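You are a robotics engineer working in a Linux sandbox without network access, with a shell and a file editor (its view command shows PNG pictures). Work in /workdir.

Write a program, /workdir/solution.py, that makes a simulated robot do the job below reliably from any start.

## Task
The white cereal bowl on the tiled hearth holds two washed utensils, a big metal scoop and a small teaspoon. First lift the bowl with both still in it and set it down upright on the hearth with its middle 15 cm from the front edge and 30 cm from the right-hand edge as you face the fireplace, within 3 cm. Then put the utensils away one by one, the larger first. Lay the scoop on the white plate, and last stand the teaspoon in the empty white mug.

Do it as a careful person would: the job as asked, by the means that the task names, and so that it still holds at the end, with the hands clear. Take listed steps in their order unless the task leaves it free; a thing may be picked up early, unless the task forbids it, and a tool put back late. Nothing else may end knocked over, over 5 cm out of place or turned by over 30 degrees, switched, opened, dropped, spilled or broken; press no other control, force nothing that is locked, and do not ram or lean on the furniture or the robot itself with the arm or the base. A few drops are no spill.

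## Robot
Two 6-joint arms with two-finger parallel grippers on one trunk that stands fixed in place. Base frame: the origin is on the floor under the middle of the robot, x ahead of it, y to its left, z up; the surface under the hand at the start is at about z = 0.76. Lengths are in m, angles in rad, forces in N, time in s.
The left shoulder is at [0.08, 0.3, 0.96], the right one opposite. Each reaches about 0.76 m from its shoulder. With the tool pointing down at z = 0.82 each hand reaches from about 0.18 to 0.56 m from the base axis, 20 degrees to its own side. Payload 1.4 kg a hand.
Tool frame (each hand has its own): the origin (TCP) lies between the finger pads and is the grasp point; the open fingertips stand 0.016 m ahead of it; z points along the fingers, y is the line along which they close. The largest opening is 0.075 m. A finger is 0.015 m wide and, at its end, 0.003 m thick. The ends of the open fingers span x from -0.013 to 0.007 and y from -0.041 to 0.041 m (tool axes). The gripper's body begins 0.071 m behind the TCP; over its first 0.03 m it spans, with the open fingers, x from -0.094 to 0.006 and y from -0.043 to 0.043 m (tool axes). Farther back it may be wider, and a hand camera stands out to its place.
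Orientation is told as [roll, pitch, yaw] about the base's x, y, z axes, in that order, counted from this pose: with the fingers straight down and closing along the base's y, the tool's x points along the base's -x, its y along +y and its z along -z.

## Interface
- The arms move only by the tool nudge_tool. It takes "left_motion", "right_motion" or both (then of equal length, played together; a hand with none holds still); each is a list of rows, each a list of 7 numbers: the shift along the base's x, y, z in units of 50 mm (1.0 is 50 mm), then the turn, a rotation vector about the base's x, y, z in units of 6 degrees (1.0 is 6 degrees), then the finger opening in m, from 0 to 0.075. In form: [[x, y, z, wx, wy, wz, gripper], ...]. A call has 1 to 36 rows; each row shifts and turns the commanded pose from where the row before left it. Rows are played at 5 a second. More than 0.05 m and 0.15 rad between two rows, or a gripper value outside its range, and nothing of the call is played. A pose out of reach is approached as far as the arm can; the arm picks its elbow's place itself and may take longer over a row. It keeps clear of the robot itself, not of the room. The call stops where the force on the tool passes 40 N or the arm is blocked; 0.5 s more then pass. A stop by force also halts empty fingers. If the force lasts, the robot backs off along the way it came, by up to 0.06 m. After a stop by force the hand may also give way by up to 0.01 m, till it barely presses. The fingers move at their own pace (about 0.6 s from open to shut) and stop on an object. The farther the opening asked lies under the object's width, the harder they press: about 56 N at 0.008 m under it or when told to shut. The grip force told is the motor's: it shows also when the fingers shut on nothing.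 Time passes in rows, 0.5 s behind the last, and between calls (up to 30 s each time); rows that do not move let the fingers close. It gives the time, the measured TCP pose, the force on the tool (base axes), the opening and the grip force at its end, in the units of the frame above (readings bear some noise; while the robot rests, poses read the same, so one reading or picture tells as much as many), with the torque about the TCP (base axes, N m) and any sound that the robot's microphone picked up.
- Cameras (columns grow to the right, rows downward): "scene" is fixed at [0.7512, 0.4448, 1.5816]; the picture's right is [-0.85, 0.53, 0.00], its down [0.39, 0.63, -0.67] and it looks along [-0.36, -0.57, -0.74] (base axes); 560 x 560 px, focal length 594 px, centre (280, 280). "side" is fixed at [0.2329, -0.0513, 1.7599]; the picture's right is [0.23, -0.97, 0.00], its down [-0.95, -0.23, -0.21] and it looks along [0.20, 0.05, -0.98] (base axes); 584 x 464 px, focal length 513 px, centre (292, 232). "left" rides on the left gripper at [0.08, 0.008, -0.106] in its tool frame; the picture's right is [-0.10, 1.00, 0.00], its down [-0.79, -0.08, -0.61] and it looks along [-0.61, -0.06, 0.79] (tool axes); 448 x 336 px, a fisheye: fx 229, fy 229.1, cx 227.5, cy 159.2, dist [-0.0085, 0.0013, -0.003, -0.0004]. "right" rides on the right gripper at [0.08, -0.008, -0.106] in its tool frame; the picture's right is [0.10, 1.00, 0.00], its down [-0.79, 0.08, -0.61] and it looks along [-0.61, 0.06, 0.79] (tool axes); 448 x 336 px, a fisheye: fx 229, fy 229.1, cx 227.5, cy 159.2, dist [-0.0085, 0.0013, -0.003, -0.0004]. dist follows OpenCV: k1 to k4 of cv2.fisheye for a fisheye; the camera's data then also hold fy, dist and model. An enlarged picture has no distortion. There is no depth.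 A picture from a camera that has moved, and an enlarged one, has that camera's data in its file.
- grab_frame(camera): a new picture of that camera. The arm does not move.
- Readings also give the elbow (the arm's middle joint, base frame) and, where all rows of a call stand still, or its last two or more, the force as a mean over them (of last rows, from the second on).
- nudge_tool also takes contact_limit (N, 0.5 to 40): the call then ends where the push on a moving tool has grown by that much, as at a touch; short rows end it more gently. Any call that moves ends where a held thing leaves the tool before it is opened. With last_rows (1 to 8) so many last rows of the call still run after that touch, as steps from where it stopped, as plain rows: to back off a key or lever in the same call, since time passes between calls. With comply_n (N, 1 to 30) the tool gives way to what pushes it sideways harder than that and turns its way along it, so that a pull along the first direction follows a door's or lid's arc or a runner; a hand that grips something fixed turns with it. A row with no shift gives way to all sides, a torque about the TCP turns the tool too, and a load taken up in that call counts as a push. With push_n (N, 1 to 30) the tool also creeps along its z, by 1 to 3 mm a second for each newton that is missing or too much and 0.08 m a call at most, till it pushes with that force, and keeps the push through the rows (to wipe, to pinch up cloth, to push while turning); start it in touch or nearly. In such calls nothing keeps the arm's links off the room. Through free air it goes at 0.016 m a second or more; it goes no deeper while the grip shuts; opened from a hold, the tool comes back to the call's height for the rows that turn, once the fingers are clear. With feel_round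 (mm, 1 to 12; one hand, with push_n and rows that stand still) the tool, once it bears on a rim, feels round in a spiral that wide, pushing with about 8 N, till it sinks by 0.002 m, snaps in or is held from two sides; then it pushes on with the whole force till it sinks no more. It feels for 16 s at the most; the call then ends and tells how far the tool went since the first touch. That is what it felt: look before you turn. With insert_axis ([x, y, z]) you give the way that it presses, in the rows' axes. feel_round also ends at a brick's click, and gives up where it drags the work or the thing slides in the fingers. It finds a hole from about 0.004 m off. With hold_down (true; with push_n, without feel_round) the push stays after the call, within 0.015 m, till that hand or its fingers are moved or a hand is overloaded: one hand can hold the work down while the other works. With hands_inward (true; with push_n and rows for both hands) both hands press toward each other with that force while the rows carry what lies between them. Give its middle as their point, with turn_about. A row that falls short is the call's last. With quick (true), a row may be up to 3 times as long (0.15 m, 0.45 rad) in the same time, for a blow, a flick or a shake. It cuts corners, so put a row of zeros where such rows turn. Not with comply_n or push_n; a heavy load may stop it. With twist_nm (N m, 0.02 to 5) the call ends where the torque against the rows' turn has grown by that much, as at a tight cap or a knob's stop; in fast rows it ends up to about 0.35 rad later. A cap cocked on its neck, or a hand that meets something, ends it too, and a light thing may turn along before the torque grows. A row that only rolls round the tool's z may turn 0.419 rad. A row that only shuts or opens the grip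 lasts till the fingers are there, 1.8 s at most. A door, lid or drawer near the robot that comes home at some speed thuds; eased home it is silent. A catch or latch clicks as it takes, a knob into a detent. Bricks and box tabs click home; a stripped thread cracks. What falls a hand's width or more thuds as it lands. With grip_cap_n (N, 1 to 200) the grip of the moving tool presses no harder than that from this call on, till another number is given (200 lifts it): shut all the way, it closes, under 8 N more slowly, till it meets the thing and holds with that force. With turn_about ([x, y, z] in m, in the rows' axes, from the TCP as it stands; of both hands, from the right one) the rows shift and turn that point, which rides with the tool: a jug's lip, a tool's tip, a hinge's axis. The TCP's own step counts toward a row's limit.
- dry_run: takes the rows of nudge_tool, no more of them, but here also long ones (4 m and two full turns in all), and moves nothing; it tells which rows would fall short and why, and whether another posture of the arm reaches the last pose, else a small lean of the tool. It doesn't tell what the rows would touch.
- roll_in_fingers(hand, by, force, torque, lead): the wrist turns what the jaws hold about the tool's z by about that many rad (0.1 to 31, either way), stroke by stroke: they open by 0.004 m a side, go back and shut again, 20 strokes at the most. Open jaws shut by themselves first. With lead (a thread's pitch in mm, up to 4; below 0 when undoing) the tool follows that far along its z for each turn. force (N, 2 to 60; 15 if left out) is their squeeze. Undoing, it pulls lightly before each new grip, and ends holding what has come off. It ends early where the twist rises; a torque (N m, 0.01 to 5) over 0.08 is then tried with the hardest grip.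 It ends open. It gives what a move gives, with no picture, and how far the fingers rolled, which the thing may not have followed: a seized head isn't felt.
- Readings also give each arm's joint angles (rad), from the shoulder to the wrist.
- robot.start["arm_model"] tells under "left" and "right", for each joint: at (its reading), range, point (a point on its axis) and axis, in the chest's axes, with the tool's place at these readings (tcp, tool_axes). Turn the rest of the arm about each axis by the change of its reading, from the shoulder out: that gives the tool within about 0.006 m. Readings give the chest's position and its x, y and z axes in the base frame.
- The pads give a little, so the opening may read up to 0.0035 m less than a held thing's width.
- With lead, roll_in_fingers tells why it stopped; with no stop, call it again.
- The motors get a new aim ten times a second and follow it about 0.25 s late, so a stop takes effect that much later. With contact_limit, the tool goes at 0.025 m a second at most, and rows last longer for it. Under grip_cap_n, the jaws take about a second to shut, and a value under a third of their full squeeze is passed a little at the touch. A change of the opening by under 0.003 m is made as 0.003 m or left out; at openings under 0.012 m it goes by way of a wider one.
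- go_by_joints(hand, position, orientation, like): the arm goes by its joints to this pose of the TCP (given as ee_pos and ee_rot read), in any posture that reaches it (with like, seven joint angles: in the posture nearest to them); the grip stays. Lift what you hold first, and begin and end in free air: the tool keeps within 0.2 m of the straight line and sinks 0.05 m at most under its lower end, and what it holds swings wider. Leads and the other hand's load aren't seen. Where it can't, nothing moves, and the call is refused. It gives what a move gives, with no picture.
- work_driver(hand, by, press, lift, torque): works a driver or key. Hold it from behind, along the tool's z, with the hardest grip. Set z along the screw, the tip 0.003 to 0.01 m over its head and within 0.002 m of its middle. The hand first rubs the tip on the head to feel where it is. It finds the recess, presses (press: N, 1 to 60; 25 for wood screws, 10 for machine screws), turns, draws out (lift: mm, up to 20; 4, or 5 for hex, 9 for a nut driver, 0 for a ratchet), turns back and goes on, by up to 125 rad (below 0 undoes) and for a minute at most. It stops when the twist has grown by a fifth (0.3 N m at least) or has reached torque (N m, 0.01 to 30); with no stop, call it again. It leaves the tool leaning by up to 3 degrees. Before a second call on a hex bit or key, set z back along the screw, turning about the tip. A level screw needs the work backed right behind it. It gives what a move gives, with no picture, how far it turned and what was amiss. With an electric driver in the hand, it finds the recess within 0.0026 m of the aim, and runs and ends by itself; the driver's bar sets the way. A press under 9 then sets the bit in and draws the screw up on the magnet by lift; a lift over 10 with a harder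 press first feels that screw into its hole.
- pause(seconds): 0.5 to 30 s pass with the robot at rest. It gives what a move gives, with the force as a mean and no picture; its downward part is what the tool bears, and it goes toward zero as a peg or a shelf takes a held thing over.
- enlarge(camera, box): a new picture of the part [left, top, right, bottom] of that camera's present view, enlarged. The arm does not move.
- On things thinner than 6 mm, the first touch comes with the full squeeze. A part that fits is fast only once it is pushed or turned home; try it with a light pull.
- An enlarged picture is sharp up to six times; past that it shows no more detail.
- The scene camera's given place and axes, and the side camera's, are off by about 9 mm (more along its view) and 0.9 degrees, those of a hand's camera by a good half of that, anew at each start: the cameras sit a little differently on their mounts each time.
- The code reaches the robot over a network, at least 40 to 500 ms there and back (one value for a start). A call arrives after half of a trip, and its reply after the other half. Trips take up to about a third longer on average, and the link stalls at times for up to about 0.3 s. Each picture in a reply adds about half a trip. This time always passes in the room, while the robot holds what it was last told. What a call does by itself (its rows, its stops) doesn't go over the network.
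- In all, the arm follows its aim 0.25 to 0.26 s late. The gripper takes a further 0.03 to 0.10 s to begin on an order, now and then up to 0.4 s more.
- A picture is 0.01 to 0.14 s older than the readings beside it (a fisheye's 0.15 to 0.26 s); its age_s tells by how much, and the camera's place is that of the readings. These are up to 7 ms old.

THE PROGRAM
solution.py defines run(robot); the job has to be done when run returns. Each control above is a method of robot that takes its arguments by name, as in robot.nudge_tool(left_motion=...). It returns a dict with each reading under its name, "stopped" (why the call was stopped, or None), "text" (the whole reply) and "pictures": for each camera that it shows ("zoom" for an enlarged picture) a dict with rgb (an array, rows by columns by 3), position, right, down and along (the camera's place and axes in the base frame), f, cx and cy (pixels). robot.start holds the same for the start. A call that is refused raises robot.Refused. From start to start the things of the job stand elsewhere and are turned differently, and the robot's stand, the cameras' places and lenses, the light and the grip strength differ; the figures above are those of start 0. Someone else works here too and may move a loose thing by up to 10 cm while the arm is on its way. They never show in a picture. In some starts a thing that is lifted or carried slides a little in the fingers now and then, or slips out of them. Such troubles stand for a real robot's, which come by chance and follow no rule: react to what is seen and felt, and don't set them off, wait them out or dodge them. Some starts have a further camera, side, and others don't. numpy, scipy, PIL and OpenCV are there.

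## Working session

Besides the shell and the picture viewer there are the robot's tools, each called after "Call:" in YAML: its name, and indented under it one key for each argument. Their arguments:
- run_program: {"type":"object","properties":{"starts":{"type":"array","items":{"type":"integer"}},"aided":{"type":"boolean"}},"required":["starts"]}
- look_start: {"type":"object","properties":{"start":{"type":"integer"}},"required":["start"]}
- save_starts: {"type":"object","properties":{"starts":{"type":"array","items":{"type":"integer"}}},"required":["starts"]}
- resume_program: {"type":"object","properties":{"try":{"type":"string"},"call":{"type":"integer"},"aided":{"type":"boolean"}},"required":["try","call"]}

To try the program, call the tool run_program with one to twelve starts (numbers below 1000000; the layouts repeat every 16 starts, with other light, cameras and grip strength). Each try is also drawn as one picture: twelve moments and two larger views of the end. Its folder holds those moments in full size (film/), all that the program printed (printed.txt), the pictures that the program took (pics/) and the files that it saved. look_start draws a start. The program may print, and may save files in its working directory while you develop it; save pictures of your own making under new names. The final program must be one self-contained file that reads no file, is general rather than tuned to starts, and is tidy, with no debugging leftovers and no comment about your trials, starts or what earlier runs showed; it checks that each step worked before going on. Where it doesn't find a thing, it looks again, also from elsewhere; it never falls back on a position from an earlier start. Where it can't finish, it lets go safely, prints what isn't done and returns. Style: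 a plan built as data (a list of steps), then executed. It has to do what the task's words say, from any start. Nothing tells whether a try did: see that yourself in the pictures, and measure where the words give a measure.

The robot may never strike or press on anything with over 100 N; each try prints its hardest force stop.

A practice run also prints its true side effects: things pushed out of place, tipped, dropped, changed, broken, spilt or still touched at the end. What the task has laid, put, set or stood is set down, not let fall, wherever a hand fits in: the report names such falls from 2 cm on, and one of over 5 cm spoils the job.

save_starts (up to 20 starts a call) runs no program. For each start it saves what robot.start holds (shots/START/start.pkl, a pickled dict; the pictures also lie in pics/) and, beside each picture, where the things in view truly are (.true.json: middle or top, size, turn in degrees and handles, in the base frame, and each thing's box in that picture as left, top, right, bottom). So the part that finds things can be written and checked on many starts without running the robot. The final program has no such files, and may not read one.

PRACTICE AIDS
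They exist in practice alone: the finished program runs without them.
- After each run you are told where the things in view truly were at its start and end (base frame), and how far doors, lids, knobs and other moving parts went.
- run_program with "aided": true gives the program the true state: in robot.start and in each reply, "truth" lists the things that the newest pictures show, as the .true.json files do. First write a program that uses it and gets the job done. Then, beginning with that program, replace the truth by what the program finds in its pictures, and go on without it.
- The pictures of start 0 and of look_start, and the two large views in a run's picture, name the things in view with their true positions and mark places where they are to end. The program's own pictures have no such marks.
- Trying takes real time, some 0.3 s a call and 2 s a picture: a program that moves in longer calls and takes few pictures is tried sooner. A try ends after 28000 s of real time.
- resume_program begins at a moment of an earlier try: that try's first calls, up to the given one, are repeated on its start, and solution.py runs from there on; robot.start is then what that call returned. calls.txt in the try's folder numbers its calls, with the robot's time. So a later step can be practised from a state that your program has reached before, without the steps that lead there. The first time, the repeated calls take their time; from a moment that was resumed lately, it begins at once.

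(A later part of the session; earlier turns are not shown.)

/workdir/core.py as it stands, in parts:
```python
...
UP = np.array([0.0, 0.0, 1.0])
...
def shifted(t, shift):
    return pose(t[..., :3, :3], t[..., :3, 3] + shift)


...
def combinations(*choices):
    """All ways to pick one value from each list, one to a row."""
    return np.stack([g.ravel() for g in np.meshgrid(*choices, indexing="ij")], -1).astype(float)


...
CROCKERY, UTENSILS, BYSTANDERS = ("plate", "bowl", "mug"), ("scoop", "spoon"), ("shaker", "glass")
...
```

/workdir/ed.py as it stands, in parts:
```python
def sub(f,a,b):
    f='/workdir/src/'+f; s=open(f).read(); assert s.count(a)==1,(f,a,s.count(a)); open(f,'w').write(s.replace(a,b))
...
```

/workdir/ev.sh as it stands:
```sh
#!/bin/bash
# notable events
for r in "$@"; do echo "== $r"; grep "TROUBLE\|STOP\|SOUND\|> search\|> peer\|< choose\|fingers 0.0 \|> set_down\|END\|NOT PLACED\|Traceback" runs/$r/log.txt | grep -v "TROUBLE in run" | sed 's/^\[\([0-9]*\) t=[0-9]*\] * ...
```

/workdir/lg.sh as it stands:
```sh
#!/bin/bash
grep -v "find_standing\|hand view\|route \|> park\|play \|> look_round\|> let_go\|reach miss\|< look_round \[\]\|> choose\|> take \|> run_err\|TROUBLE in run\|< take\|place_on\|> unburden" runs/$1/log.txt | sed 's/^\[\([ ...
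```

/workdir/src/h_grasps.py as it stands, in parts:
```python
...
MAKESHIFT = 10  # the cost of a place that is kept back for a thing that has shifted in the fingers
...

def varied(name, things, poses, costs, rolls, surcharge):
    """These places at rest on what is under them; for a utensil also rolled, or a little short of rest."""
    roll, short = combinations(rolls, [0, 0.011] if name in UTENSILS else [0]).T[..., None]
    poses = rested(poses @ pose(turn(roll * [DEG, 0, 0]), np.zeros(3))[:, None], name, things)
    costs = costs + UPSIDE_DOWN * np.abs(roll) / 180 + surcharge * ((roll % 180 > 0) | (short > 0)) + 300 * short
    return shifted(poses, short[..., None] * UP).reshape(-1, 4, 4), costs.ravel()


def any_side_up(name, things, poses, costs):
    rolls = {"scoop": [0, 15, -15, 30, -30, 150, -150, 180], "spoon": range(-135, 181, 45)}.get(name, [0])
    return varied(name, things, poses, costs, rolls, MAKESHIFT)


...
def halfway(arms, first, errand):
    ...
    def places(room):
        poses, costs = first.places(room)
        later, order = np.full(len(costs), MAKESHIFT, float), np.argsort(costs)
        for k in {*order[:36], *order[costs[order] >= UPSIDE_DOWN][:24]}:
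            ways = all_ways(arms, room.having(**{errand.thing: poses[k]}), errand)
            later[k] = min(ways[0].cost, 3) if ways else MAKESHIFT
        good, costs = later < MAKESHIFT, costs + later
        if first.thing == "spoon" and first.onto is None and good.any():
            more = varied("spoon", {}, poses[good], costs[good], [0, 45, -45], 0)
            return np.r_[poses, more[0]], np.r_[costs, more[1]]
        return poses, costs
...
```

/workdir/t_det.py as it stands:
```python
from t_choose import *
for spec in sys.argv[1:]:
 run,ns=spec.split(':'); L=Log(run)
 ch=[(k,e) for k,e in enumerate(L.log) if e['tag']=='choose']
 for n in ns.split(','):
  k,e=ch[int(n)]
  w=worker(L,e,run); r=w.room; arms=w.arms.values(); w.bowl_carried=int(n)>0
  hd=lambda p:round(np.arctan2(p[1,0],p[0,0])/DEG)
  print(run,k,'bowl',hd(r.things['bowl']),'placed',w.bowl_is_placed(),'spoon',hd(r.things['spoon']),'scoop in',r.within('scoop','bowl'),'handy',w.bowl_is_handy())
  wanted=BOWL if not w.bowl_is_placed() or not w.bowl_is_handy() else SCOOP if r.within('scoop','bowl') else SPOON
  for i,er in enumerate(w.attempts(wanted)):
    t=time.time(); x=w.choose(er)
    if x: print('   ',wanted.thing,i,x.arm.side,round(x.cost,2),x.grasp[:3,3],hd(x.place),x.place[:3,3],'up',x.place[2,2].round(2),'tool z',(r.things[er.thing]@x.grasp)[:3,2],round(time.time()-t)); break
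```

```bash
cd /workdir; cat > /tmp/e.py <<'E'
from ed import *
sub('h_grasps.py','''def varied(name, things, poses, costs, rolls, surcharge):
    """These places at rest on what is under them; for a utensil also rolled, or a little short of rest."""
    roll, short = combinations(rolls, [0, 0.011] if name in UTENSILS else [0]).T[..., None]
''','''def varied(name, things, poses, costs, rolls, shorts, surcharge):
    """These places at rest on what is under them; also rolled round x, or a little short of rest."""
    roll, short = combinations(rolls, shorts).T[..., None]
''')
sub('h_grasps.py','''((roll % 180 > 0) | (short > 0)) + 300 * short
    return shifted(poses, short[..., None] * UP).reshape(-1, 4, 4), costs.ravel()''','''((roll % 180 > 0) | (short > 0))
    return shifted(poses, short[..., None] * UP).reshape(-1, 4, 4), (costs + (70 + 23 * surcharge) * short).ravel()''')
sub('h_grasps.py','''    return varied(name, things, poses, costs, rolls, MAKESHIFT)''','''    return varied(name, things, poses, costs, rolls, [0, 0.011] if name in UTENSILS else [0], MAKESHIFT)''')
sub('h_grasps.py','''[0, 45, -45], 0)''','''[0, 45, -45], [0, 0.008, 0.015], 0)''')
E
python /tmp/e.py; python build.py dbgmix.py; OMP_NUM_THREADS=1 python t_det.py 043_start163:4,8 043_start147:4,8 037_start51:3 040_start131:4,10; cat src/f_arm.py | sed -n 1,220p
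```

```text
043_start163 205 bowl 164 placed True spoon 114 scoop in False handy True
    spoon 3 left 14.06 [ 0.03  -0.007 -0.004] 120 [ 0.45  -0.     0.781] up -1.0 tool z [ 0.573 -0.413 -0.708] 4
043_start163 250 bowl 119 placed True spoon 63 scoop in False handy True
    spoon 2 right 10.95 [-0.053 -0.002 -0.006] 30 [ 0.5   -0.     0.774] up -1.0 tool z [ 0.337  0.571 -0.748] 4
043_start147 179 bowl -136 placed True spoon -169 scoop in False handy True
    spoon 2 left 12.12 [-0.027  0.002 -0.006] 120 [ 0.45  -0.     0.774] up -1.0 tool z [ 0.703 -0.405 -0.584] 4
043_start147 224 bowl -61 placed True spoon -95 scoop in False handy True
    spoon 2 right 11.51 [-0.037  0.005 -0.005] -60 [ 0.5   -0.     0.781] up -1.0 tool z [ 0.418  0.609 -0.673] 4
037_start51 147 bowl -121 placed True spoon -160 scoop in False handy True
    spoon 2 left 7.58 [-0.027 -0.007  0.01 ] 120 [0.4   0.05  0.769] up 0.71 tool z [ 0.721 -0.305 -0.622] 4
040_start131 223 bowl -120 placed True spoon -157 scoop in False handy True
    spoon 3 right 5.81 [0.022 0.    0.003] -90 [0.4   0.1   0.781] up 1.0 tool z [ 0.615  0.361 -0.702] 5
040_start131 298 bowl -45 placed True spoon -106 scoop in False handy True
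    spoon 3 right 12.49 [ 0.018  0.005 -0.005] -60 [ 0.45  -0.     0.781] up -1.0 tool z [ 0.43   0.292 -0.854] 4

# --------------------------------------------------------------------------------------------- one arm

WIDE = 0.075
# How far the readings may be off: joint zeros, the arm's mount, the hand's mount, sag of the joints.
FLAW_SPREAD = np.array([0.02] * 6 + [0.015] * 3 + [0.012] * 3 + [0.008] * 3 + [0.01] * 3
                       + [0.003] * 3 + [0.01] * 3)
LINK_MASSES = np.array([0, 1.4, 1.0, 0.45, 0.4, 0.6])
STIFFNESS = np.array([90, 90, 90, 10, 10, 10])  # of the joints, N m / rad
WEIGHTS = {"bowl": (4.0, (0, 0, 0.03)), "scoop": (0.9, (-0.03, 0, 0)), "spoon": (0.2, (0, 0, 0))}  # N, and where
MOST_LEAD = np.repeat([0.018, 0.07], 3)
FRICTION = 0.012  # how far the joints' friction lets the hand trail
BRISK, EASY, STEADY, GENTLE = (0.04, 0.12), (0.025, 0.08), (0.014, 0.05), (0.006, 0.025)  # shift and turn per row


def line(start, end, count=12):
    """Poses from start to end, shifting and turning evenly."""
    return nudged(start, np.linspace(0, 1, count)[:, None] * step_between(start, end))


def sizes(step):
    """Length of the shift and angle of the turn."""
    return np.linalg.norm(step.reshape(step.shape[:-1] + (2, 3)), axis=-1)


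def paced(aims, pace):
    """One pose for each row along these aims, easing in and out."""
    steps = step_between(aims[:-1], aims[1:])
    effort = np.r_[0, np.cumsum(np.max(sizes(steps) / pace, -1) + 1e-9)]
    rows = np.arange(1, int(effort[-1]) + 5)
    speed = np.minimum(np.minimum(rows, rows[::-1]) / 4, 1)
    stops = np.interp(np.cumsum(speed) / speed.sum() * effort[-1], effort, np.arange(len(aims)))
    whole = np.minimum(stops.astype(int), len(steps) - 1)
    return nudged(aims[whole], steps[whole] * (stops - whole)[:, None])


class Arm:
    """Keeps apart what an arm is told (aim), what it reads (read) and where its fingers truly are (tool)."""

    def __init__(self, robot, side):
        self.robot, self.side = robot, side
        self.link = Linkage(robot.start["arm_model"][side], np.array(robot.start["chest position"]))
        self.note(robot.start)
        self.aim, self.opening = self.read, WIDE
        self.mount = inverse(self.read) @ View(robot.start["pictures"][side]).told
        self.fingers = np.eye(4)
        self.information, self.evidence = np.diag(FLAW_SPREAD ** -2.0), np.zeros(len(FLAW_SPREAD))
        self.flaws, self.leftover = np.zeros(len(FLAW_SPREAD)), np.zeros(6)
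        self.hold({})

    def hold(self, load):
        """Reckon with these things in the hand (name: pose in the tool frame)."""
        self.load, self.bearing, self.dropped = load, bool(load), False

    def note(self, reply):
        self.read = read_pose(reply, self.side)
        self.width = reply[self.side + "_width"]

    def _effects(self, read):
        """How each of the arm's flaws moves the hand away from a read pose."""
        points, axes = self.link.hinges(self.link.joints(read)[0])
        tcp, rotation = read[..., None, :3, 3], np.swapaxes(read[..., :3, :3], -1, -2)
        by_joint = np.concatenate([np.cross(axes, tcp - points), axes], -1)
        palm = carry(read, np.array([[-0.044, 0, -0.09]]))
        middles = np.concatenate([(points[..., :3, :] + points[..., 1:4, :]) / 2, points[..., 4:, :], palm], -2)
        levers = middles[..., None, :, :] - points[..., :, None, :]
        weights = -9.8 * np.triu(np.tile(LINK_MASSES, (6, 1)))[..., None] * UP
        torques = np.sum(np.cross(levers, weights).sum(-2) * axes, -1, keepdims=True)
        room, none = np.eye(3) + 0 * rotation, 0 * rotation
        parts = [(room, none), (np.cross(room, tcp - self.link.base), room), (rotation, none), (none, rotation)]
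        rows = [by_joint] + [np.concatenate(part, -1) for part in parts] + [by_joint * torques]
        return np.swapaxes(np.concatenate(rows, -2), -1, -2)

    def _error(self, read):
        return self._effects(read) @ self.flaws + self.leftover

    @property
    def camera(self):
        return nudged(self.read, self._error(self.read)) @ self.mount

    @property
    def tool(self):
        return self.truly(self.read)

    def truly(self, read):
        """Where the fingers are at these readings."""
        return nudged(read, self._error(read)) @ self.fingers

    def doubt(self):
        """Spread of the camera's angle, as far as the flaws are still unknown."""
        effects = self._effects(self.read)
        return np.sqrt(np.trace((effects @ np.linalg.solve(self.information, effects.T))[3:, 3:]))

    def learn(self, camera, information):
        """Take in where a picture showed the hand's camera to be."""
        seen, effects = step_between(self.read, camera @ inverse(self.mount)), self._effects(self.read)
        lever = np.eye(6)
        lever[:3, 3:] = np.cross(np.eye(3), self.read[:3, 3] - camera[:3, 3]).T
        blur = lever @ np.linalg.inv(information) @ lever.T
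        whim = np.diag([0.001] * 3 + [0.004] * 3) ** 2 * (16 if self.load else 1)
        weight = np.linalg.inv(blur + whim)
        if not self.load:
            self.information += effects.T @ weight @ effects
            self.evidence += effects.T @ weight @ seen
            self.flaws = np.linalg.solve(self.information, self.evidence)
        self.leftover = whim @ weight @ (seen - effects @ self.flaws)

    def correct(self, camera):
        """Take the hand's camera to be here for now, without learning from it."""
        self.leftover = step_between(self.read, camera @ inverse(self.mount)) - self._effects(self.read) @ self.flaws

    def reading_for(self, tool):
        """What the arm reads when its fingers are at tool."""
        nominal = tool @ inverse(self.fingers)
        return nudged(nominal, -self._error(nudged(nominal, -self._error(nominal))))

    def sag(self, read, load=None):
        """How far the weight of a load (by default the one it bears) pulls the soft arm from its aim."""
        joints = self.link.joints(read)[0]
        points, axes = self.link.hinges(joints)
        torques = np.zeros(joints.shape)
        for name, held in (load or self.load).items() if load or self.bearing else ():
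            weight, middle = WEIGHTS[name]
            torques += np.sum(np.cross(carry(read @ held, np.array([middle])) - points, -weight * UP) * axes, -1)
        return step_between(self.link.tool(joints - torques / STIFFNESS), self.link.tool(joints))

    def margin(self, tool):
        """How far within the joints' limits a stack of poses lies."""
        margin = self.link.joints(tool)[1]
        near = (margin > -0.8) & (margin < 0.6)
        if near.any():
            margin[near] = self.link.joints(nudged(tool[near] @ inverse(self.fingers),
                                                   -self._error(tool[near])))[1]
        return margin

    def balls(self, tool, opening):
        """Balls (x, y, z, radius) that cover the hand, the wrist and the forearm."""
        hand = hand_balls(opening)
        points, _ = self.link.hinges(self.link.joints(tool)[0])
        limbs = np.einsum("bk,...kj->...bj", LIMB_BALLS[:, :6], points)
        middles = np.concatenate([carry(tool, hand[:, :3]), limbs], -2)
        radii = np.broadcast_to(np.r_[hand[:, 3], LIMB_BALLS[:, 6]], middles.shape[:-1])
        return np.concatenate([middles, radii[..., None]], -1)

    def play(self, aims):
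        """Send the arm through these aims, one to a row. Returns why it stopped early, or None."""
        steps = step_between(np.r_[[self.aim], aims[:-1]], aims) / np.repeat([0.05, 6 * DEG], 3)
        rows = np.c_[steps, np.full(len(steps), self.opening)].tolist()
        reply = self.robot.nudge_tool(**{self.side + "_motion": rows})
        self.note(reply)
        self.aim = aims[-1]
        if reply["stopped"]:
            self.dropped |= "left the tool" in reply["stopped"]
            self.bearing &= not self.dropped
            self.aim_anew(reply[self.side + "_joint angles"])
        return reply["stopped"]

    def aim_anew(self, joints):
        """After a stop the aim is no longer known: set one that holds the arm where it is."""
        self.aim = nudged(self.read, -self.sag(self.read))
        angles = Rotation.from_matrix(self.aim[:3, :3] @ FINGERS_DOWN).as_euler("xyz")
        with contextlib.suppress(self.robot.Refused):
            self.note(self.robot.go_by_joints(hand=self.side, position=self.aim[:3, 3].tolist(),
                                              orientation=angles.tolist(), like=list(joints)))

    def follow(self, path, pace, keep_lead=False):
        """Move the fingers along a path that begins about where they are, easing in and out.

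        The aim runs ahead of the soft arm; keep_lead keeps that lead, for a move that goes on the same way.
        """
        reads = self.reading_for(path[1:])
        lead = np.clip(step_between(self.read, self.aim) + self.sag(self.read), -MOST_LEAD, MOST_LEAD) * keep_lead
        rows = paced(np.r_[[self.aim], nudged(reads, lead - self.sag(reads))], pace)
        if len(rows) <= 36:
            return self.play(rows)
        half = len(path) // 2
        return self.follow(path[:half + 1], pace) or self.follow(path[half:], pace)

    def lift(self, height):
        """Take up a load's weight and raise it. Returns why it stopped early, or None.

        An arm that rests far under its aim counts as blocked, so the aim eases back as far as friction allows.
        """
        goal, over = self.reading_for(shifted(self.tool, height * UP)), FRICTION
        for _ in range(3):
            sag = self.sag(goal)
            top = shifted(nudged(goal, -sag), over * UP)
            rest = nudged(top, np.r_[-2 * FRICTION * UP, 0.2 * sag[3:]])
            rows = paced(np.array([self.aim, nudged(self.read, -sag), top]), GENTLE)
            stop = self.play(np.r_[rows[-31:], [top], line(top, rest, 4)])
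            short = goal[2, 3] - self.read[2, 3]
            if stop or short < 0.008:
                break
            over += short
        return stop

    def miss(self, tool):
        """Distance from a pose; a turn counts by what it moves 0.1 m away."""
        return np.max(sizes(step_between(self.tool, tool)) * [1, 0.1])

    def reach(self, tool, within):
        """Go straight to a pose, making up on the way for what the arm trails."""
        way = line(self.tool, tool)
        short = np.clip(1 - 0.015 / max(self.miss(tool), 1e-6), 0, 1)
        stop = self.follow(line(way[0], way[int(short * 11)]), GENTLE) if short > 0.3 else None
        for _ in range(3):
            if stop or self.miss(tool) < within:
                break
            stop = self.follow(line(self.tool, tool), GENTLE, keep_lead=True)
        return stop

    def set_fingers(self, *openings):
        """Go through these openings, one to a row, with the arm at rest."""
        self.opening = openings[-1]
        rows = [[0.0] * 6 + [float(opening)] for opening in openings + openings[-1:] * 2]
        reply = self.robot.nudge_tool(**{self.side + "_motion": rows})
        self.note(reply)
        if reply["stopped"]:
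            self.aim_anew(reply[self.side + "_joint angles"])
            self.note(self.robot.nudge_tool(**{self.side + "_motion": rows[-3:]}))
```

Call:
run_program:
  starts: [67,83,99,179,195]
  aided: true

```text
start 67: the program ran to its end; ended at 507 s after 157 calls; force stops 0; side effects: none; picture: runs/044_start67/film.png
truly, at the start (base frame, m): cereal bowl middle [0.744, 0.362, 0.794], turned -45.0 degrees; hearth front strip top [0.173, 0.385, 0.76], turned -45.0 degrees; popcorn scoop middle [0.765, 0.378, 0.841], turned -31.0 degrees; side plate middle [0.518, 0.419, 0.77], turned -45.0 degrees; teaspoon middle [0.745, 0.361, 0.824], turned -45.0 degrees; mug middle [0.491, 0.135, 0.807], turned -167.0 degrees; orange can ring pull middle [0.589, 0.633, 0.888], turned to -0.0 degrees (shut 0.0, open 100.0); orange drink can middle [0.586, 0.631, 0.825], turned -63.0 degrees; popcorn bowl middle [0.303, 0.709, 0.825], turned -45.0 degrees; salt shaker middle [0.829, 0.249, 0.804], turned -45.0 degrees
truly, at the end (base frame, m): cereal bowl middle [0.636, -0.07, 0.794], turned -146.0 degrees; hearth front strip top [0.173, 0.385, 0.76], turned -45.0 degrees; popcorn scoop middle [0.512, 0.406, 0.793], turned -66.0 degrees; side plate middle [0.518, 0.419, 0.77], turned -45.0 degrees; teaspoon middle [0.517, 0.162, 0.832], turned -116.0 degrees; mug middle [0.491, 0.135, 0.807], turned -167.0 degrees; popcorn bowl middle [0.303, 0.709, 0.825], turned -45.0 degrees; orange can ring pull middle [0.589, 0.633, 0.888], turned to -0.0 degrees (shut 0.0, open 100.0); orange drink can middle [0.586, 0.631, 0.825], turned -63.0 degrees; tracking knob middle [0.502, 0.882, 0.933], turned to -0.0 degrees (shut -90.0, open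 90.0); recorder pause button middle [0.631, 0.72, 0.84], slid to -0.0 (shut 0.0, open 0.002); selector sixth input button middle [0.551, 0.86, 1.016], slid to -0.0 (shut 0.0, open 0.003); recorder record button middle [0.646, 0.705, 0.84], slid to -0.0 (shut 0.0, open 0.002); selector fifth input button middle [0.54, 0.872, 1.016], slid to -0.0 (shut 0.0, open 0.003); cassette slot flap middle [0.619, 0.795, 0.959], turned to -0.0 degrees (shut 0.0, open 90.0); selector fourth input button middle [0.528, 0.884, 1.016], slid to -0.0 (shut 0.0, open 0.003)
truly, parts that move: orange can ring pull turns from 0 (shut) to 100 (open) degrees: -0 at the start, -0 to -0 on the way, -0 at the end; sound switch slides from 0 (shut) to 7 (open) mm: 0 at the start, 0 to 0 on the way, 0 at the end; repeat switch slides from 0 (shut) to 7 (open) mm: 0 at the start, 0 to 0 on the way, 0 at the end; key lock switch slides from 0 (shut) to 7 (open) mm: 0 at the start, 0 to 0 on the way, 0 at the end; recorder pause button slides from 0 (shut) to 2 (open) mm: -0 at the start, -0 to -0 on the way, -0 at the end; recorder record button slides from 0 (shut) to 2 (open) mm: -0 at the start, -0 to -0 on the way, -0 at the end; cassette slot flap turns from 0 (shut) to 90 (open) degrees: -0 at the start, -0 to -0 on the way, -0 at the end; television power button slides from 0 (shut) to 3 (open) mm: -0 at the start, -0 to -0 on the way, -0 at the end
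(no side)
All done.

start 83: the program ran to its end; ended at 546 s after 210 calls; force stops 0; side effects: none; picture: runs/044_start83/film.png
truly, at the start (base frame, m): cereal bowl middle [0.744, 0.362, 0.794], turned -45.0 degrees; popcorn scoop middle [0.765, 0.378, 0.841], turned -31.0 degrees; side plate middle [0.518, 0.419, 0.77], turned -45.0 degrees; teaspoon middle [0.745, 0.361, 0.824], turned -45.0 degrees; mug middle [0.491, 0.135, 0.807], turned -167.0 degrees; orange can ring pull middle [0.589, 0.633, 0.888], turned to -0.0 degrees (shut 0.0, open 100.0); orange drink can middle [0.586, 0.631, 0.825], turned -63.0 degrees; popcorn bowl middle [0.303, 0.709, 0.825], turned -45.0 degrees; salt shaker middle [0.829, 0.249, 0.804], turned -45.0 degrees
truly, at the end (base frame, m): cereal bowl middle [0.633, -0.069, 0.794], turned -148.0 degrees; hearth front strip top [0.173, 0.385, 0.76], turned -45.0 degrees; popcorn scoop middle [0.544, 0.411, 0.79], turned -31.0 degrees; side plate middle [0.518, 0.419, 0.77], turned -45.0 degrees; teaspoon middle [0.529, 0.125, 0.833], turned 147.0 degrees; mug middle [0.491, 0.135, 0.807], turned -167.0 degrees; popcorn bowl middle [0.303, 0.709, 0.825], turned -45.0 degrees; orange can ring pull middle [0.589, 0.633, 0.888], turned to -0.0 degrees (shut 0.0, open 100.0); orange drink can middle [0.586, 0.631, 0.825], turned -63.0 degrees; selector sixth input button middle [0.551, 0.86, 1.016], slid to -0.0 (shut 0.0, open 0.003); selector fifth input button middle [0.54, 0.872, 1.016], slid to -0.0 (shut 0.0, open 0.003); cassette slot flap middle [0.619, 0.795, 0.959], turned to -0.0 degrees (shut 0.0, open 90.0)
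truly, parts that move: orange can ring pull turns from 0 (shut) to 100 (open) degrees: -0 at the start, -0 to -0 on the way, -0 at the end; sound switch slides from 0 (shut) to 7 (open) mm: 0 at the start, 0 to 0 on the way, 0 at the end; repeat switch slides from 0 (shut) to 7 (open) mm: 0 at the start, 0 to 0 on the way, 0 at the end; key lock switch slides from 0 (shut) to 7 (open) mm: 0 at the start, 0 to 0 on the way, 0 at the end; cassette slot flap turns from 0 (shut) to 90 (open) degrees: -0 at the start, -0 to -0 on the way, -0 at the end; tracking knob turns from -90 (shut) to 90 (open) degrees: -0 at the start, -0 to -0 on the way, -0 at the end; selector third input button slides from 0 (shut) to 3 (open) mm: -0 at the start, -0 to -0 on the way, -0 at the end; selector sixth input button slides from 0 (shut) to 3 (open) mm: -0 at the start, -0 to -0 on the way, -0 at the end
Trouble: the teaspoon can't be put down as it is held.
All done.

start 99: the program ran to its end; ended at 597 s after 247 calls; force stops 0; side effects: none; picture: runs/044_start99/film.png
truly, at the start (base frame, m): cereal bowl middle [0.744, 0.362, 0.794], turned -45.0 degrees; hearth front strip top [0.173, 0.385, 0.76], turned -45.0 degrees; popcorn scoop middle [0.765, 0.378, 0.841], turned -31.0 degrees; side plate middle [0.518, 0.419, 0.77], turned -45.0 degrees; teaspoon middle [0.745, 0.361, 0.824], turned -45.0 degrees; mug middle [0.491, 0.135, 0.807], turned -167.0 degrees; orange can ring pull middle [0.589, 0.633, 0.888], turned to -0.0 degrees (shut 0.0, open 100.0); orange drink can middle [0.586, 0.631, 0.825], turned -63.0 degrees; popcorn bowl middle [0.303, 0.709, 0.825], turned -45.0 degrees; salt shaker middle [0.829, 0.249, 0.804], turned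 -45.0 degrees
truly, at the end (base frame, m): cereal bowl middle [0.636, -0.07, 0.794], turned -145.0 degrees; hearth front strip top [0.173, 0.385, 0.76], turned -45.0 degrees; popcorn scoop middle [0.542, 0.423, 0.789], turned 6.0 degrees; side plate middle [0.518, 0.419, 0.77], turned -45.0 degrees; teaspoon middle [0.525, 0.159, 0.833], turned -134.0 degrees; mug middle [0.491, 0.135, 0.807], turned -167.0 degrees; popcorn bowl middle [0.303, 0.709, 0.825], turned -45.0 degrees; orange can ring pull middle [0.589, 0.633, 0.888], turned to -0.0 degrees (shut 0.0, open 100.0); orange drink can middle [0.586, 0.631, 0.825], turned -63.0 degrees; recorder rewind button middle [0.544, 0.808, 0.842], slid to -0.0 (shut 0.0, open 0.002); recorder play button middle [0.563, 0.79, 0.842], slid to -0.0 (shut 0.0, open 0.002); recorder fast forward button middle [0.579, 0.773, 0.841], slid to -0.0 (shut 0.0, open 0.002); tracking knob middle [0.502, 0.882, 0.933], turned to -0.0 degrees (shut -90.0, open 90.0); recorder eject button middle [0.547, 0.836, 0.873], slid to -0.0 (shut 0.0, open 0.002); cassette slot flap middle [0.619, 0.795, 0.959], turned to -0.0 degrees (shut 0.0, open 90.0); recorder record button middle [0.646, 0.705, 0.84], slid to -0.0 (shut 0.0, open 0.002)
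truly, parts that move: orange can ring pull turns from 0 (shut) to 100 (open) degrees: -0 at the start, -0 to -0 on the way, -0 at the end; sound switch slides from 0 (shut) to 7 (open) mm: 0 at the start, 0 to 0 on the way, 0 at the end; repeat switch slides from 0 (shut) to 7 (open) mm: 0 at the start, 0 to 0 on the way, 0 at the end; key lock switch slides from 0 (shut) to 7 (open) mm: 0 at the start, 0 to 0 on the way, 0 at the end; cassette slot flap turns from 0 (shut) to 90 (open) degrees: -0 at the start, -0 to -0 on the way, -0 at the end; television power button slides from 0 (shut) to 3 (open) mm: -0 at the start, -0 to -0 on the way, -0 at the end; recorder fast forward button slides from 0 (shut) to 2 (open) mm: -0 at the start, -0 to -0 on the way, -0 at the end; recorder play button slides from 0 (shut) to 2 (open) mm: -0 at the start, -0 to -0 on the way, -0 at the end
Trouble: the bowl is out of the fingers.
Trouble: the teaspoon is out of the fingers.
Trouble: the teaspoon doesn't come up with the fingers.
All done.

start 179: the program ran to its end; ended at 785 s after 248 calls; force stops 2, the hardest at 40 N; side effects: none; picture: runs/044_start179/film.png
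truly, at the start (base frame, m): cereal bowl middle [0.744, 0.362, 0.794], turned -45.0 degrees; hearth front strip top [0.173, 0.385, 0.76], turned -45.0 degrees; popcorn scoop middle [0.765, 0.378, 0.841], turned -31.0 degrees; side plate middle [0.518, 0.419, 0.77], turned -45.0 degrees; teaspoon middle [0.745, 0.361, 0.824], turned -45.0 degrees; mug middle [0.491, 0.135, 0.807], turned -167.0 degrees; orange can ring pull middle [0.589, 0.633, 0.888], turned to -0.0 degrees (shut 0.0, open 100.0); orange drink can middle [0.586, 0.631, 0.825], turned -63.0 degrees; popcorn bowl middle [0.303, 0.709, 0.825], turned -45.0 degrees; salt shaker middle [0.829, 0.249, 0.804], turned -45.0 degrees
truly, at the end (base frame, m): cereal bowl middle [0.63, -0.07, 0.794], turned 32.0 degrees; hearth front strip top [0.173, 0.385, 0.76], turned -45.0 degrees; popcorn scoop middle [0.545, 0.428, 0.789], turned 40.0 degrees; side plate middle [0.518, 0.419, 0.77], turned -45.0 degrees; teaspoon middle [0.531, 0.153, 0.833], turned -143.0 degrees; mug middle [0.491, 0.135, 0.807], turned -167.0 degrees; popcorn bowl middle [0.303, 0.709, 0.825], turned -45.0 degrees; orange drink can middle [0.586, 0.631, 0.825], turned -63.0 degrees
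truly, parts that move: orange can ring pull turns from 0 (shut) to 100 (open) degrees: -0 at the start, -0 to -0 on the way, -0 at the end; sound switch slides from 0 (shut) to 7 (open) mm: 0 at the start, 0 to 0 on the way, 0 at the end; repeat switch slides from 0 (shut) to 7 (open) mm: 0 at the start, 0 to 0 on the way, 0 at the end; key lock switch slides from 0 (shut) to 7 (open) mm: 0 at the start, 0 to 0 on the way, 0 at the end; tracking knob turns from -90 (shut) to 90 (open) degrees: -0 at the start, -0 to -0 on the way, -0 at the end; cassette slot flap turns from 0 (shut) to 90 (open) degrees: -0 at the start, -0 to -0 on the way, -0 at the end; recorder record button slides from 0 (shut) to 2 (open) mm: -0 at the start, -0 to -0 on the way, -0 at the end; recorder pause button slides from 0 (shut) to 2 (open) mm: -0 at the start, -0 to -0 on the way, -0 at the end
(no side)
Trouble: the teaspoon lies otherwise than it seemed to.
Trouble: the scoop lies otherwise than it seemed to.
Trouble: the teaspoon is out of the fingers.
Trouble: the teaspoon doesn't come up with the fingers.
All done.

start 195: the program ran to its end; ended at 504 s after 181 calls; force stops 0; side effects: none; picture: runs/044_start195/film.png
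truly, at the start (base frame, m): cereal bowl middle [0.744, 0.362, 0.794], turned -45.0 degrees; hearth front strip top [0.173, 0.385, 0.76], turned -45.0 degrees; popcorn scoop middle [0.765, 0.378, 0.841], turned -31.0 degrees; side plate middle [0.518, 0.419, 0.77], turned -45.0 degrees; teaspoon middle [0.745, 0.361, 0.824], turned -45.0 degrees; mug middle [0.491, 0.135, 0.807], turned -167.0 degrees; orange can ring pull middle [0.589, 0.633, 0.888], turned to -0.0 degrees (shut 0.0, open 100.0); orange drink can middle [0.586, 0.631, 0.825], turned -63.0 degrees; popcorn bowl middle [0.303, 0.709, 0.825], turned -45.0 degrees; salt shaker middle [0.829, 0.249, 0.804], turned -45.0 degrees
truly, at the end (base frame, m): cereal bowl middle [0.64, -0.071, 0.794], turned -145.0 degrees; hearth front strip top [0.173, 0.385, 0.76], turned -45.0 degrees; popcorn scoop middle [0.51, 0.401, 0.793], turned -43.0 degrees; side plate middle [0.518, 0.419, 0.77], turned -45.0 degrees; teaspoon middle [0.662, -0.057, 0.806], turned -146.0 degrees; mug middle [0.491, 0.135, 0.807], turned -167.0 degrees; popcorn bowl middle [0.303, 0.709, 0.825], turned -45.0 degrees; orange can ring pull middle [0.589, 0.633, 0.888], turned to -0.0 degrees (shut 0.0, open 100.0); orange drink can middle [0.586, 0.631, 0.825], turned -63.0 degrees; recorder rewind button middle [0.544, 0.808, 0.842], slid to -0.0 (shut 0.0, open 0.002); recorder eject button middle [0.547, 0.836, 0.873], slid to -0.0 (shut 0.0, open 0.002); cassette slot flap middle [0.619, 0.795, 0.959], turned to -0.0 degrees (shut 0.0, open 90.0); recorder counter reset button middle [0.639, 0.747, 0.876], slid to -0.0 (shut 0.0, open 0.002); input selector middle [0.552, 0.922, 1.023], turned -45.0 degrees
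truly, parts that move: orange can ring pull turns from 0 (shut) to 100 (open) degrees: -0 at the start, -0 to -0 on the way, -0 at the end; sound switch slides from 0 (shut) to 7 (open) mm: 0 at the start, 0 to 0 on the way, 0 at the end; repeat switch slides from 0 (shut) to 7 (open) mm: 0 at the start, 0 to 0 on the way, 0 at the end; key lock switch slides from 0 (shut) to 7 (open) mm: 0 at the start, 0 to 0 on the way, 0 at the end; tracking knob turns from -90 (shut) to 90 (open) degrees: -0 at the start, -0 to -0 on the way, -0 at the end; recorder eject button slides from 0 (shut) to 2 (open) mm: -0 at the start, -0 to -0 on the way, -0 at the end; cassette slot flap turns from 0 (shut) to 90 (open) degrees: -0 at the start, -0 to -0 on the way, -0 at the end; recorder counter reset button slides from 0 (shut) to 2 (open) mm: -0 at the start, -0 to -0 on the way, -0 at the end
Trouble: the teaspoon can't be put down as it is held.
Trouble: the teaspoon lies otherwise than it seemed to.
Trouble: the teaspoon lies otherwise than it seemed to.
Trouble: the teaspoon lies otherwise than it seemed to.
Trouble: the teaspoon lies otherwise than it seemed to.
Not seen to be done: stand the teaspoon in the mug.
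```

```bash
cd /workdir; for r in 67 83 99; do ./ev.sh 044_start$r | tr ';' '\n' | grep -v "peer  0\|None" | cut -c1-100 | tr '\n' ';'; echo; done;  ./lg.sh 044_start195 170 | grep -v "lying scoop\|held scoop\|held bowl\|peer\|take_stock\|2nd0.00" | tail -42
```

```text
== 044_start67;23 Way(left cost10.32  hd-106;32 w0.0129;41 set_down bowl left ;57 Way(left cost2.18  hd-60;59 hand view  left NOT PLACED ;65 w0.0203;67 hand view  left NOT PLACED ;75 set_down scoop left ;88 Way(right cost6.20  hd-60;97 w0.0051;108 peer  1;111 peer  2;114 set_down spoon right ;129 Way(left cost2.38  hd-150;139 w0.0074;147 peer  1;147 peer  2;147 set_down spoon left ;157 END pics 60 cpu 164.759226815 MB 379;;
== 044_start83;24 Way(left cost10.22  hd-106;33 w0.0130;49 set_down bowl left ;61 Way(left cost1.95  hd-30;63 hand view  left NOT PLACED ;70 w0.0210;73 hand view  left NOT PLACED ;83 set_down scoop left ;99 Way(right cost5.80  hd-60;108 w0.0056;120 ! TROUBLE in bring the teaspoon can't be put down as it is held;125 ! TROUBLE in bring the teaspoon can't be put down as it is held;136 Way(right cost4.76  hd-60;146 w0.0057;148 hand view  right NOT PLACED ;158 set_down spoon right ;173 Way(left cost2.28  hd-135;184 w0.0072;196 set_down spoon left ;210 END pics 113 cpu 203.855914393 MB 399;;
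== 044_start99;24 Way(left cost8.39  hd-106;34 w0.0134;35 STOP stopped in row 21 (left hand): the held thing left the tool; the commanded pose is now the measured on;36 ! TROUBLE in take the bowl is out of the fingers;46 Way(left cost9.09  hd-106;56 w0.0100;69 set_down bowl left ;82 Way(left cost2.23  hd-15;84 hand view  left NOT PLACED ;91 w0.0209;94 hand view  left NOT PLACED ;104 set_down scoop left ;118 Way(right cost5.96  hd-60;126 w0.0049;148 set_down spoon right ;163 Way(left cost2.16  hd-150;174 w0.0071;175 STOP stopped in row 12 (left hand): the held thing left the tool; the commanded pose is now the measured o;176 ! TROUBLE in take the teaspoon is out of the fingers;185 Way(left cost2.39  hd-135;196 w0.0000;201 ! TROUBLE in take the teaspoon doesn't come up with the fingers;210 Way(left cost2.16  hd-150;221 w0.0077;234 peer  1;234 peer  2;234 set_down spoon left ;247 END pics 123 cpu 220.979013228 MB 404;;
93 < choose None 5s
93 < choose Way(right cost6.26 grasp[0.01  0.    0.003] place(0.400 -0.000 0.781 hd-60 dip-0 up1.00)) 5s
97 #129 lying spoon v[51, 52, 50] sc0.86 seen1.58 ag0.83 2nd0.43 (0.621 -0.078 0.823 hd-144 dip-4 up0.96) ERR(-2 -2 -2) yaw2 
104 fingers 0.0 w0.0048
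105 > bring spoon right [ 0.405 -0.009  0.784]
110 #138 held spoon v[54, 55, 53] sc0.37 seen0.66 ag0.84 2nd0.20 (0.621 -0.077 0.858 hd-144 dip-4 up0.97) ERR(-2 -3 -3) yaw2 
116 #148 held spoon v[59, 60, 58] sc0.21 seen0.39 ag0.86 2nd0.02 (0.396 0.001 0.812 hd-60 dip-4 up1.00) ERR(-1 -2 -1) yaw0 
119 #160 held spoon v[59, 60, 58, 63] sc0.30 seen0.67 ag0.73 2nd0.14 (0.395 -0.000 0.811 hd-61 dip-5 up0.99) ERR(-2 -3 -2) yaw-1 3s
119 ! TROUBLE in bring the teaspoon can't be put down as it is held
119 > bring spoon right
124 #170 held spoon v[65, 66, 64] sc0.21 seen0.40 ag0.85 2nd0.02 (0.394 0.002 0.809 hd-60 dip-5 up0.99) ERR(-2 -2 -4) yaw1 
124 ! TROUBLE in bring the teaspoon can't be put down as it is held
127 fingers 0.02 w0.0197
135 #194 lying spoon v[73, 74] sc0.61 seen1.34 ag0.79 2nd0.37 (0.644 -0.063 0.805 hd-146 dip29 up0.87) ERR(-0 -2 -1) yaw-1 5s
135 < choose None 0s
135 < choose None 2s
135 < choose Way(right cost5.80 grasp[-0.029  0.     0.014] place(0.400 -0.000 0.766 hd-60 dip-0 up1.00)) 5s
139 #201 lying spoon v[76, 77, 75] sc0.72 seen1.45 ag0.82 2nd0.30 (0.644 -0.063 0.805 hd-147 dip28 up0.88) ERR(0 -2 -1) yaw-1 
139 ! TROUBLE in take the teaspoon lies otherwise than it seemed to
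140 fingers 0.03 w0.0296
148 #214 lying spoon v[82, 83] sc0.59 seen1.35 ag0.79 2nd0.38 (0.645 -0.064 0.807 hd-146 dip27 up0.88) ERR(1 -2 0) yaw-1 
148 < choose None 0s
148 < choose None 2s
148 < choose Way(right cost5.86 grasp[-0.029 -0.003  0.013] place(0.450 -0.000 0.774 hd-60 dip-0 up1.00)) 5s
152 #221 lying spoon v[85, 86, 84] sc0.72 seen1.58 ag0.78 2nd0.30 (0.644 -0.063 0.805 hd-146 dip28 up0.88) ERR(0 -1 -1) yaw-0 
152 ! TROUBLE in take the teaspoon lies otherwise than it seemed to
153 fingers 0.03 w0.0296
161 #234 lying spoon v[91, 92] sc0.60 seen1.35 ag0.81 2nd0.38 (0.645 -0.064 0.806 hd-146 dip27 up0.87) ERR(1 -2 0) yaw-1 
161 < choose None 0s
161 < choose None 2s
161 < choose Way(right cost6.58 grasp[-0.029 -0.003  0.013] place(0.450 -0.000 0.774 hd-60 dip-0 up1.00)) 5s
165 #241 lying spoon v[94, 95, 93] sc0.74 seen1.54 ag0.82 2nd0.30 (0.644 -0.064 0.806 hd-146 dip27 up0.88) ERR(0 -2 0) yaw-0 
165 ! TROUBLE in take the teaspoon lies otherwise than it seemed to
166 fingers 0.03 w0.0296
174 #254 lying spoon v[100, 101] sc0.59 seen1.34 ag0.79 2nd0.36 (0.644 -0.063 0.806 hd-147 dip29 up0.87) ERR(0 -2 -0) yaw-1 
174 < choose None 0s
174 < choose None 2s
174 < choose Way(right cost6.84 grasp[-0.029  0.     0.014] place(0.400 -0.000 0.766 hd-60 dip-0 up1.00)) 5s
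178 #261 lying spoon v[103, 104, 102] sc0.77 seen1.54 ag0.83 2nd0.33 (0.644 -0.064 0.806 hd-146 dip27 up0.89) ERR(0 -2 0) yaw-1 
178 ! TROUBLE in take the teaspoon lies otherwise than it seemed to
179 fingers 0.03 w0.0296
181 END pics 105 cpu 220.725187547 MB 395
```

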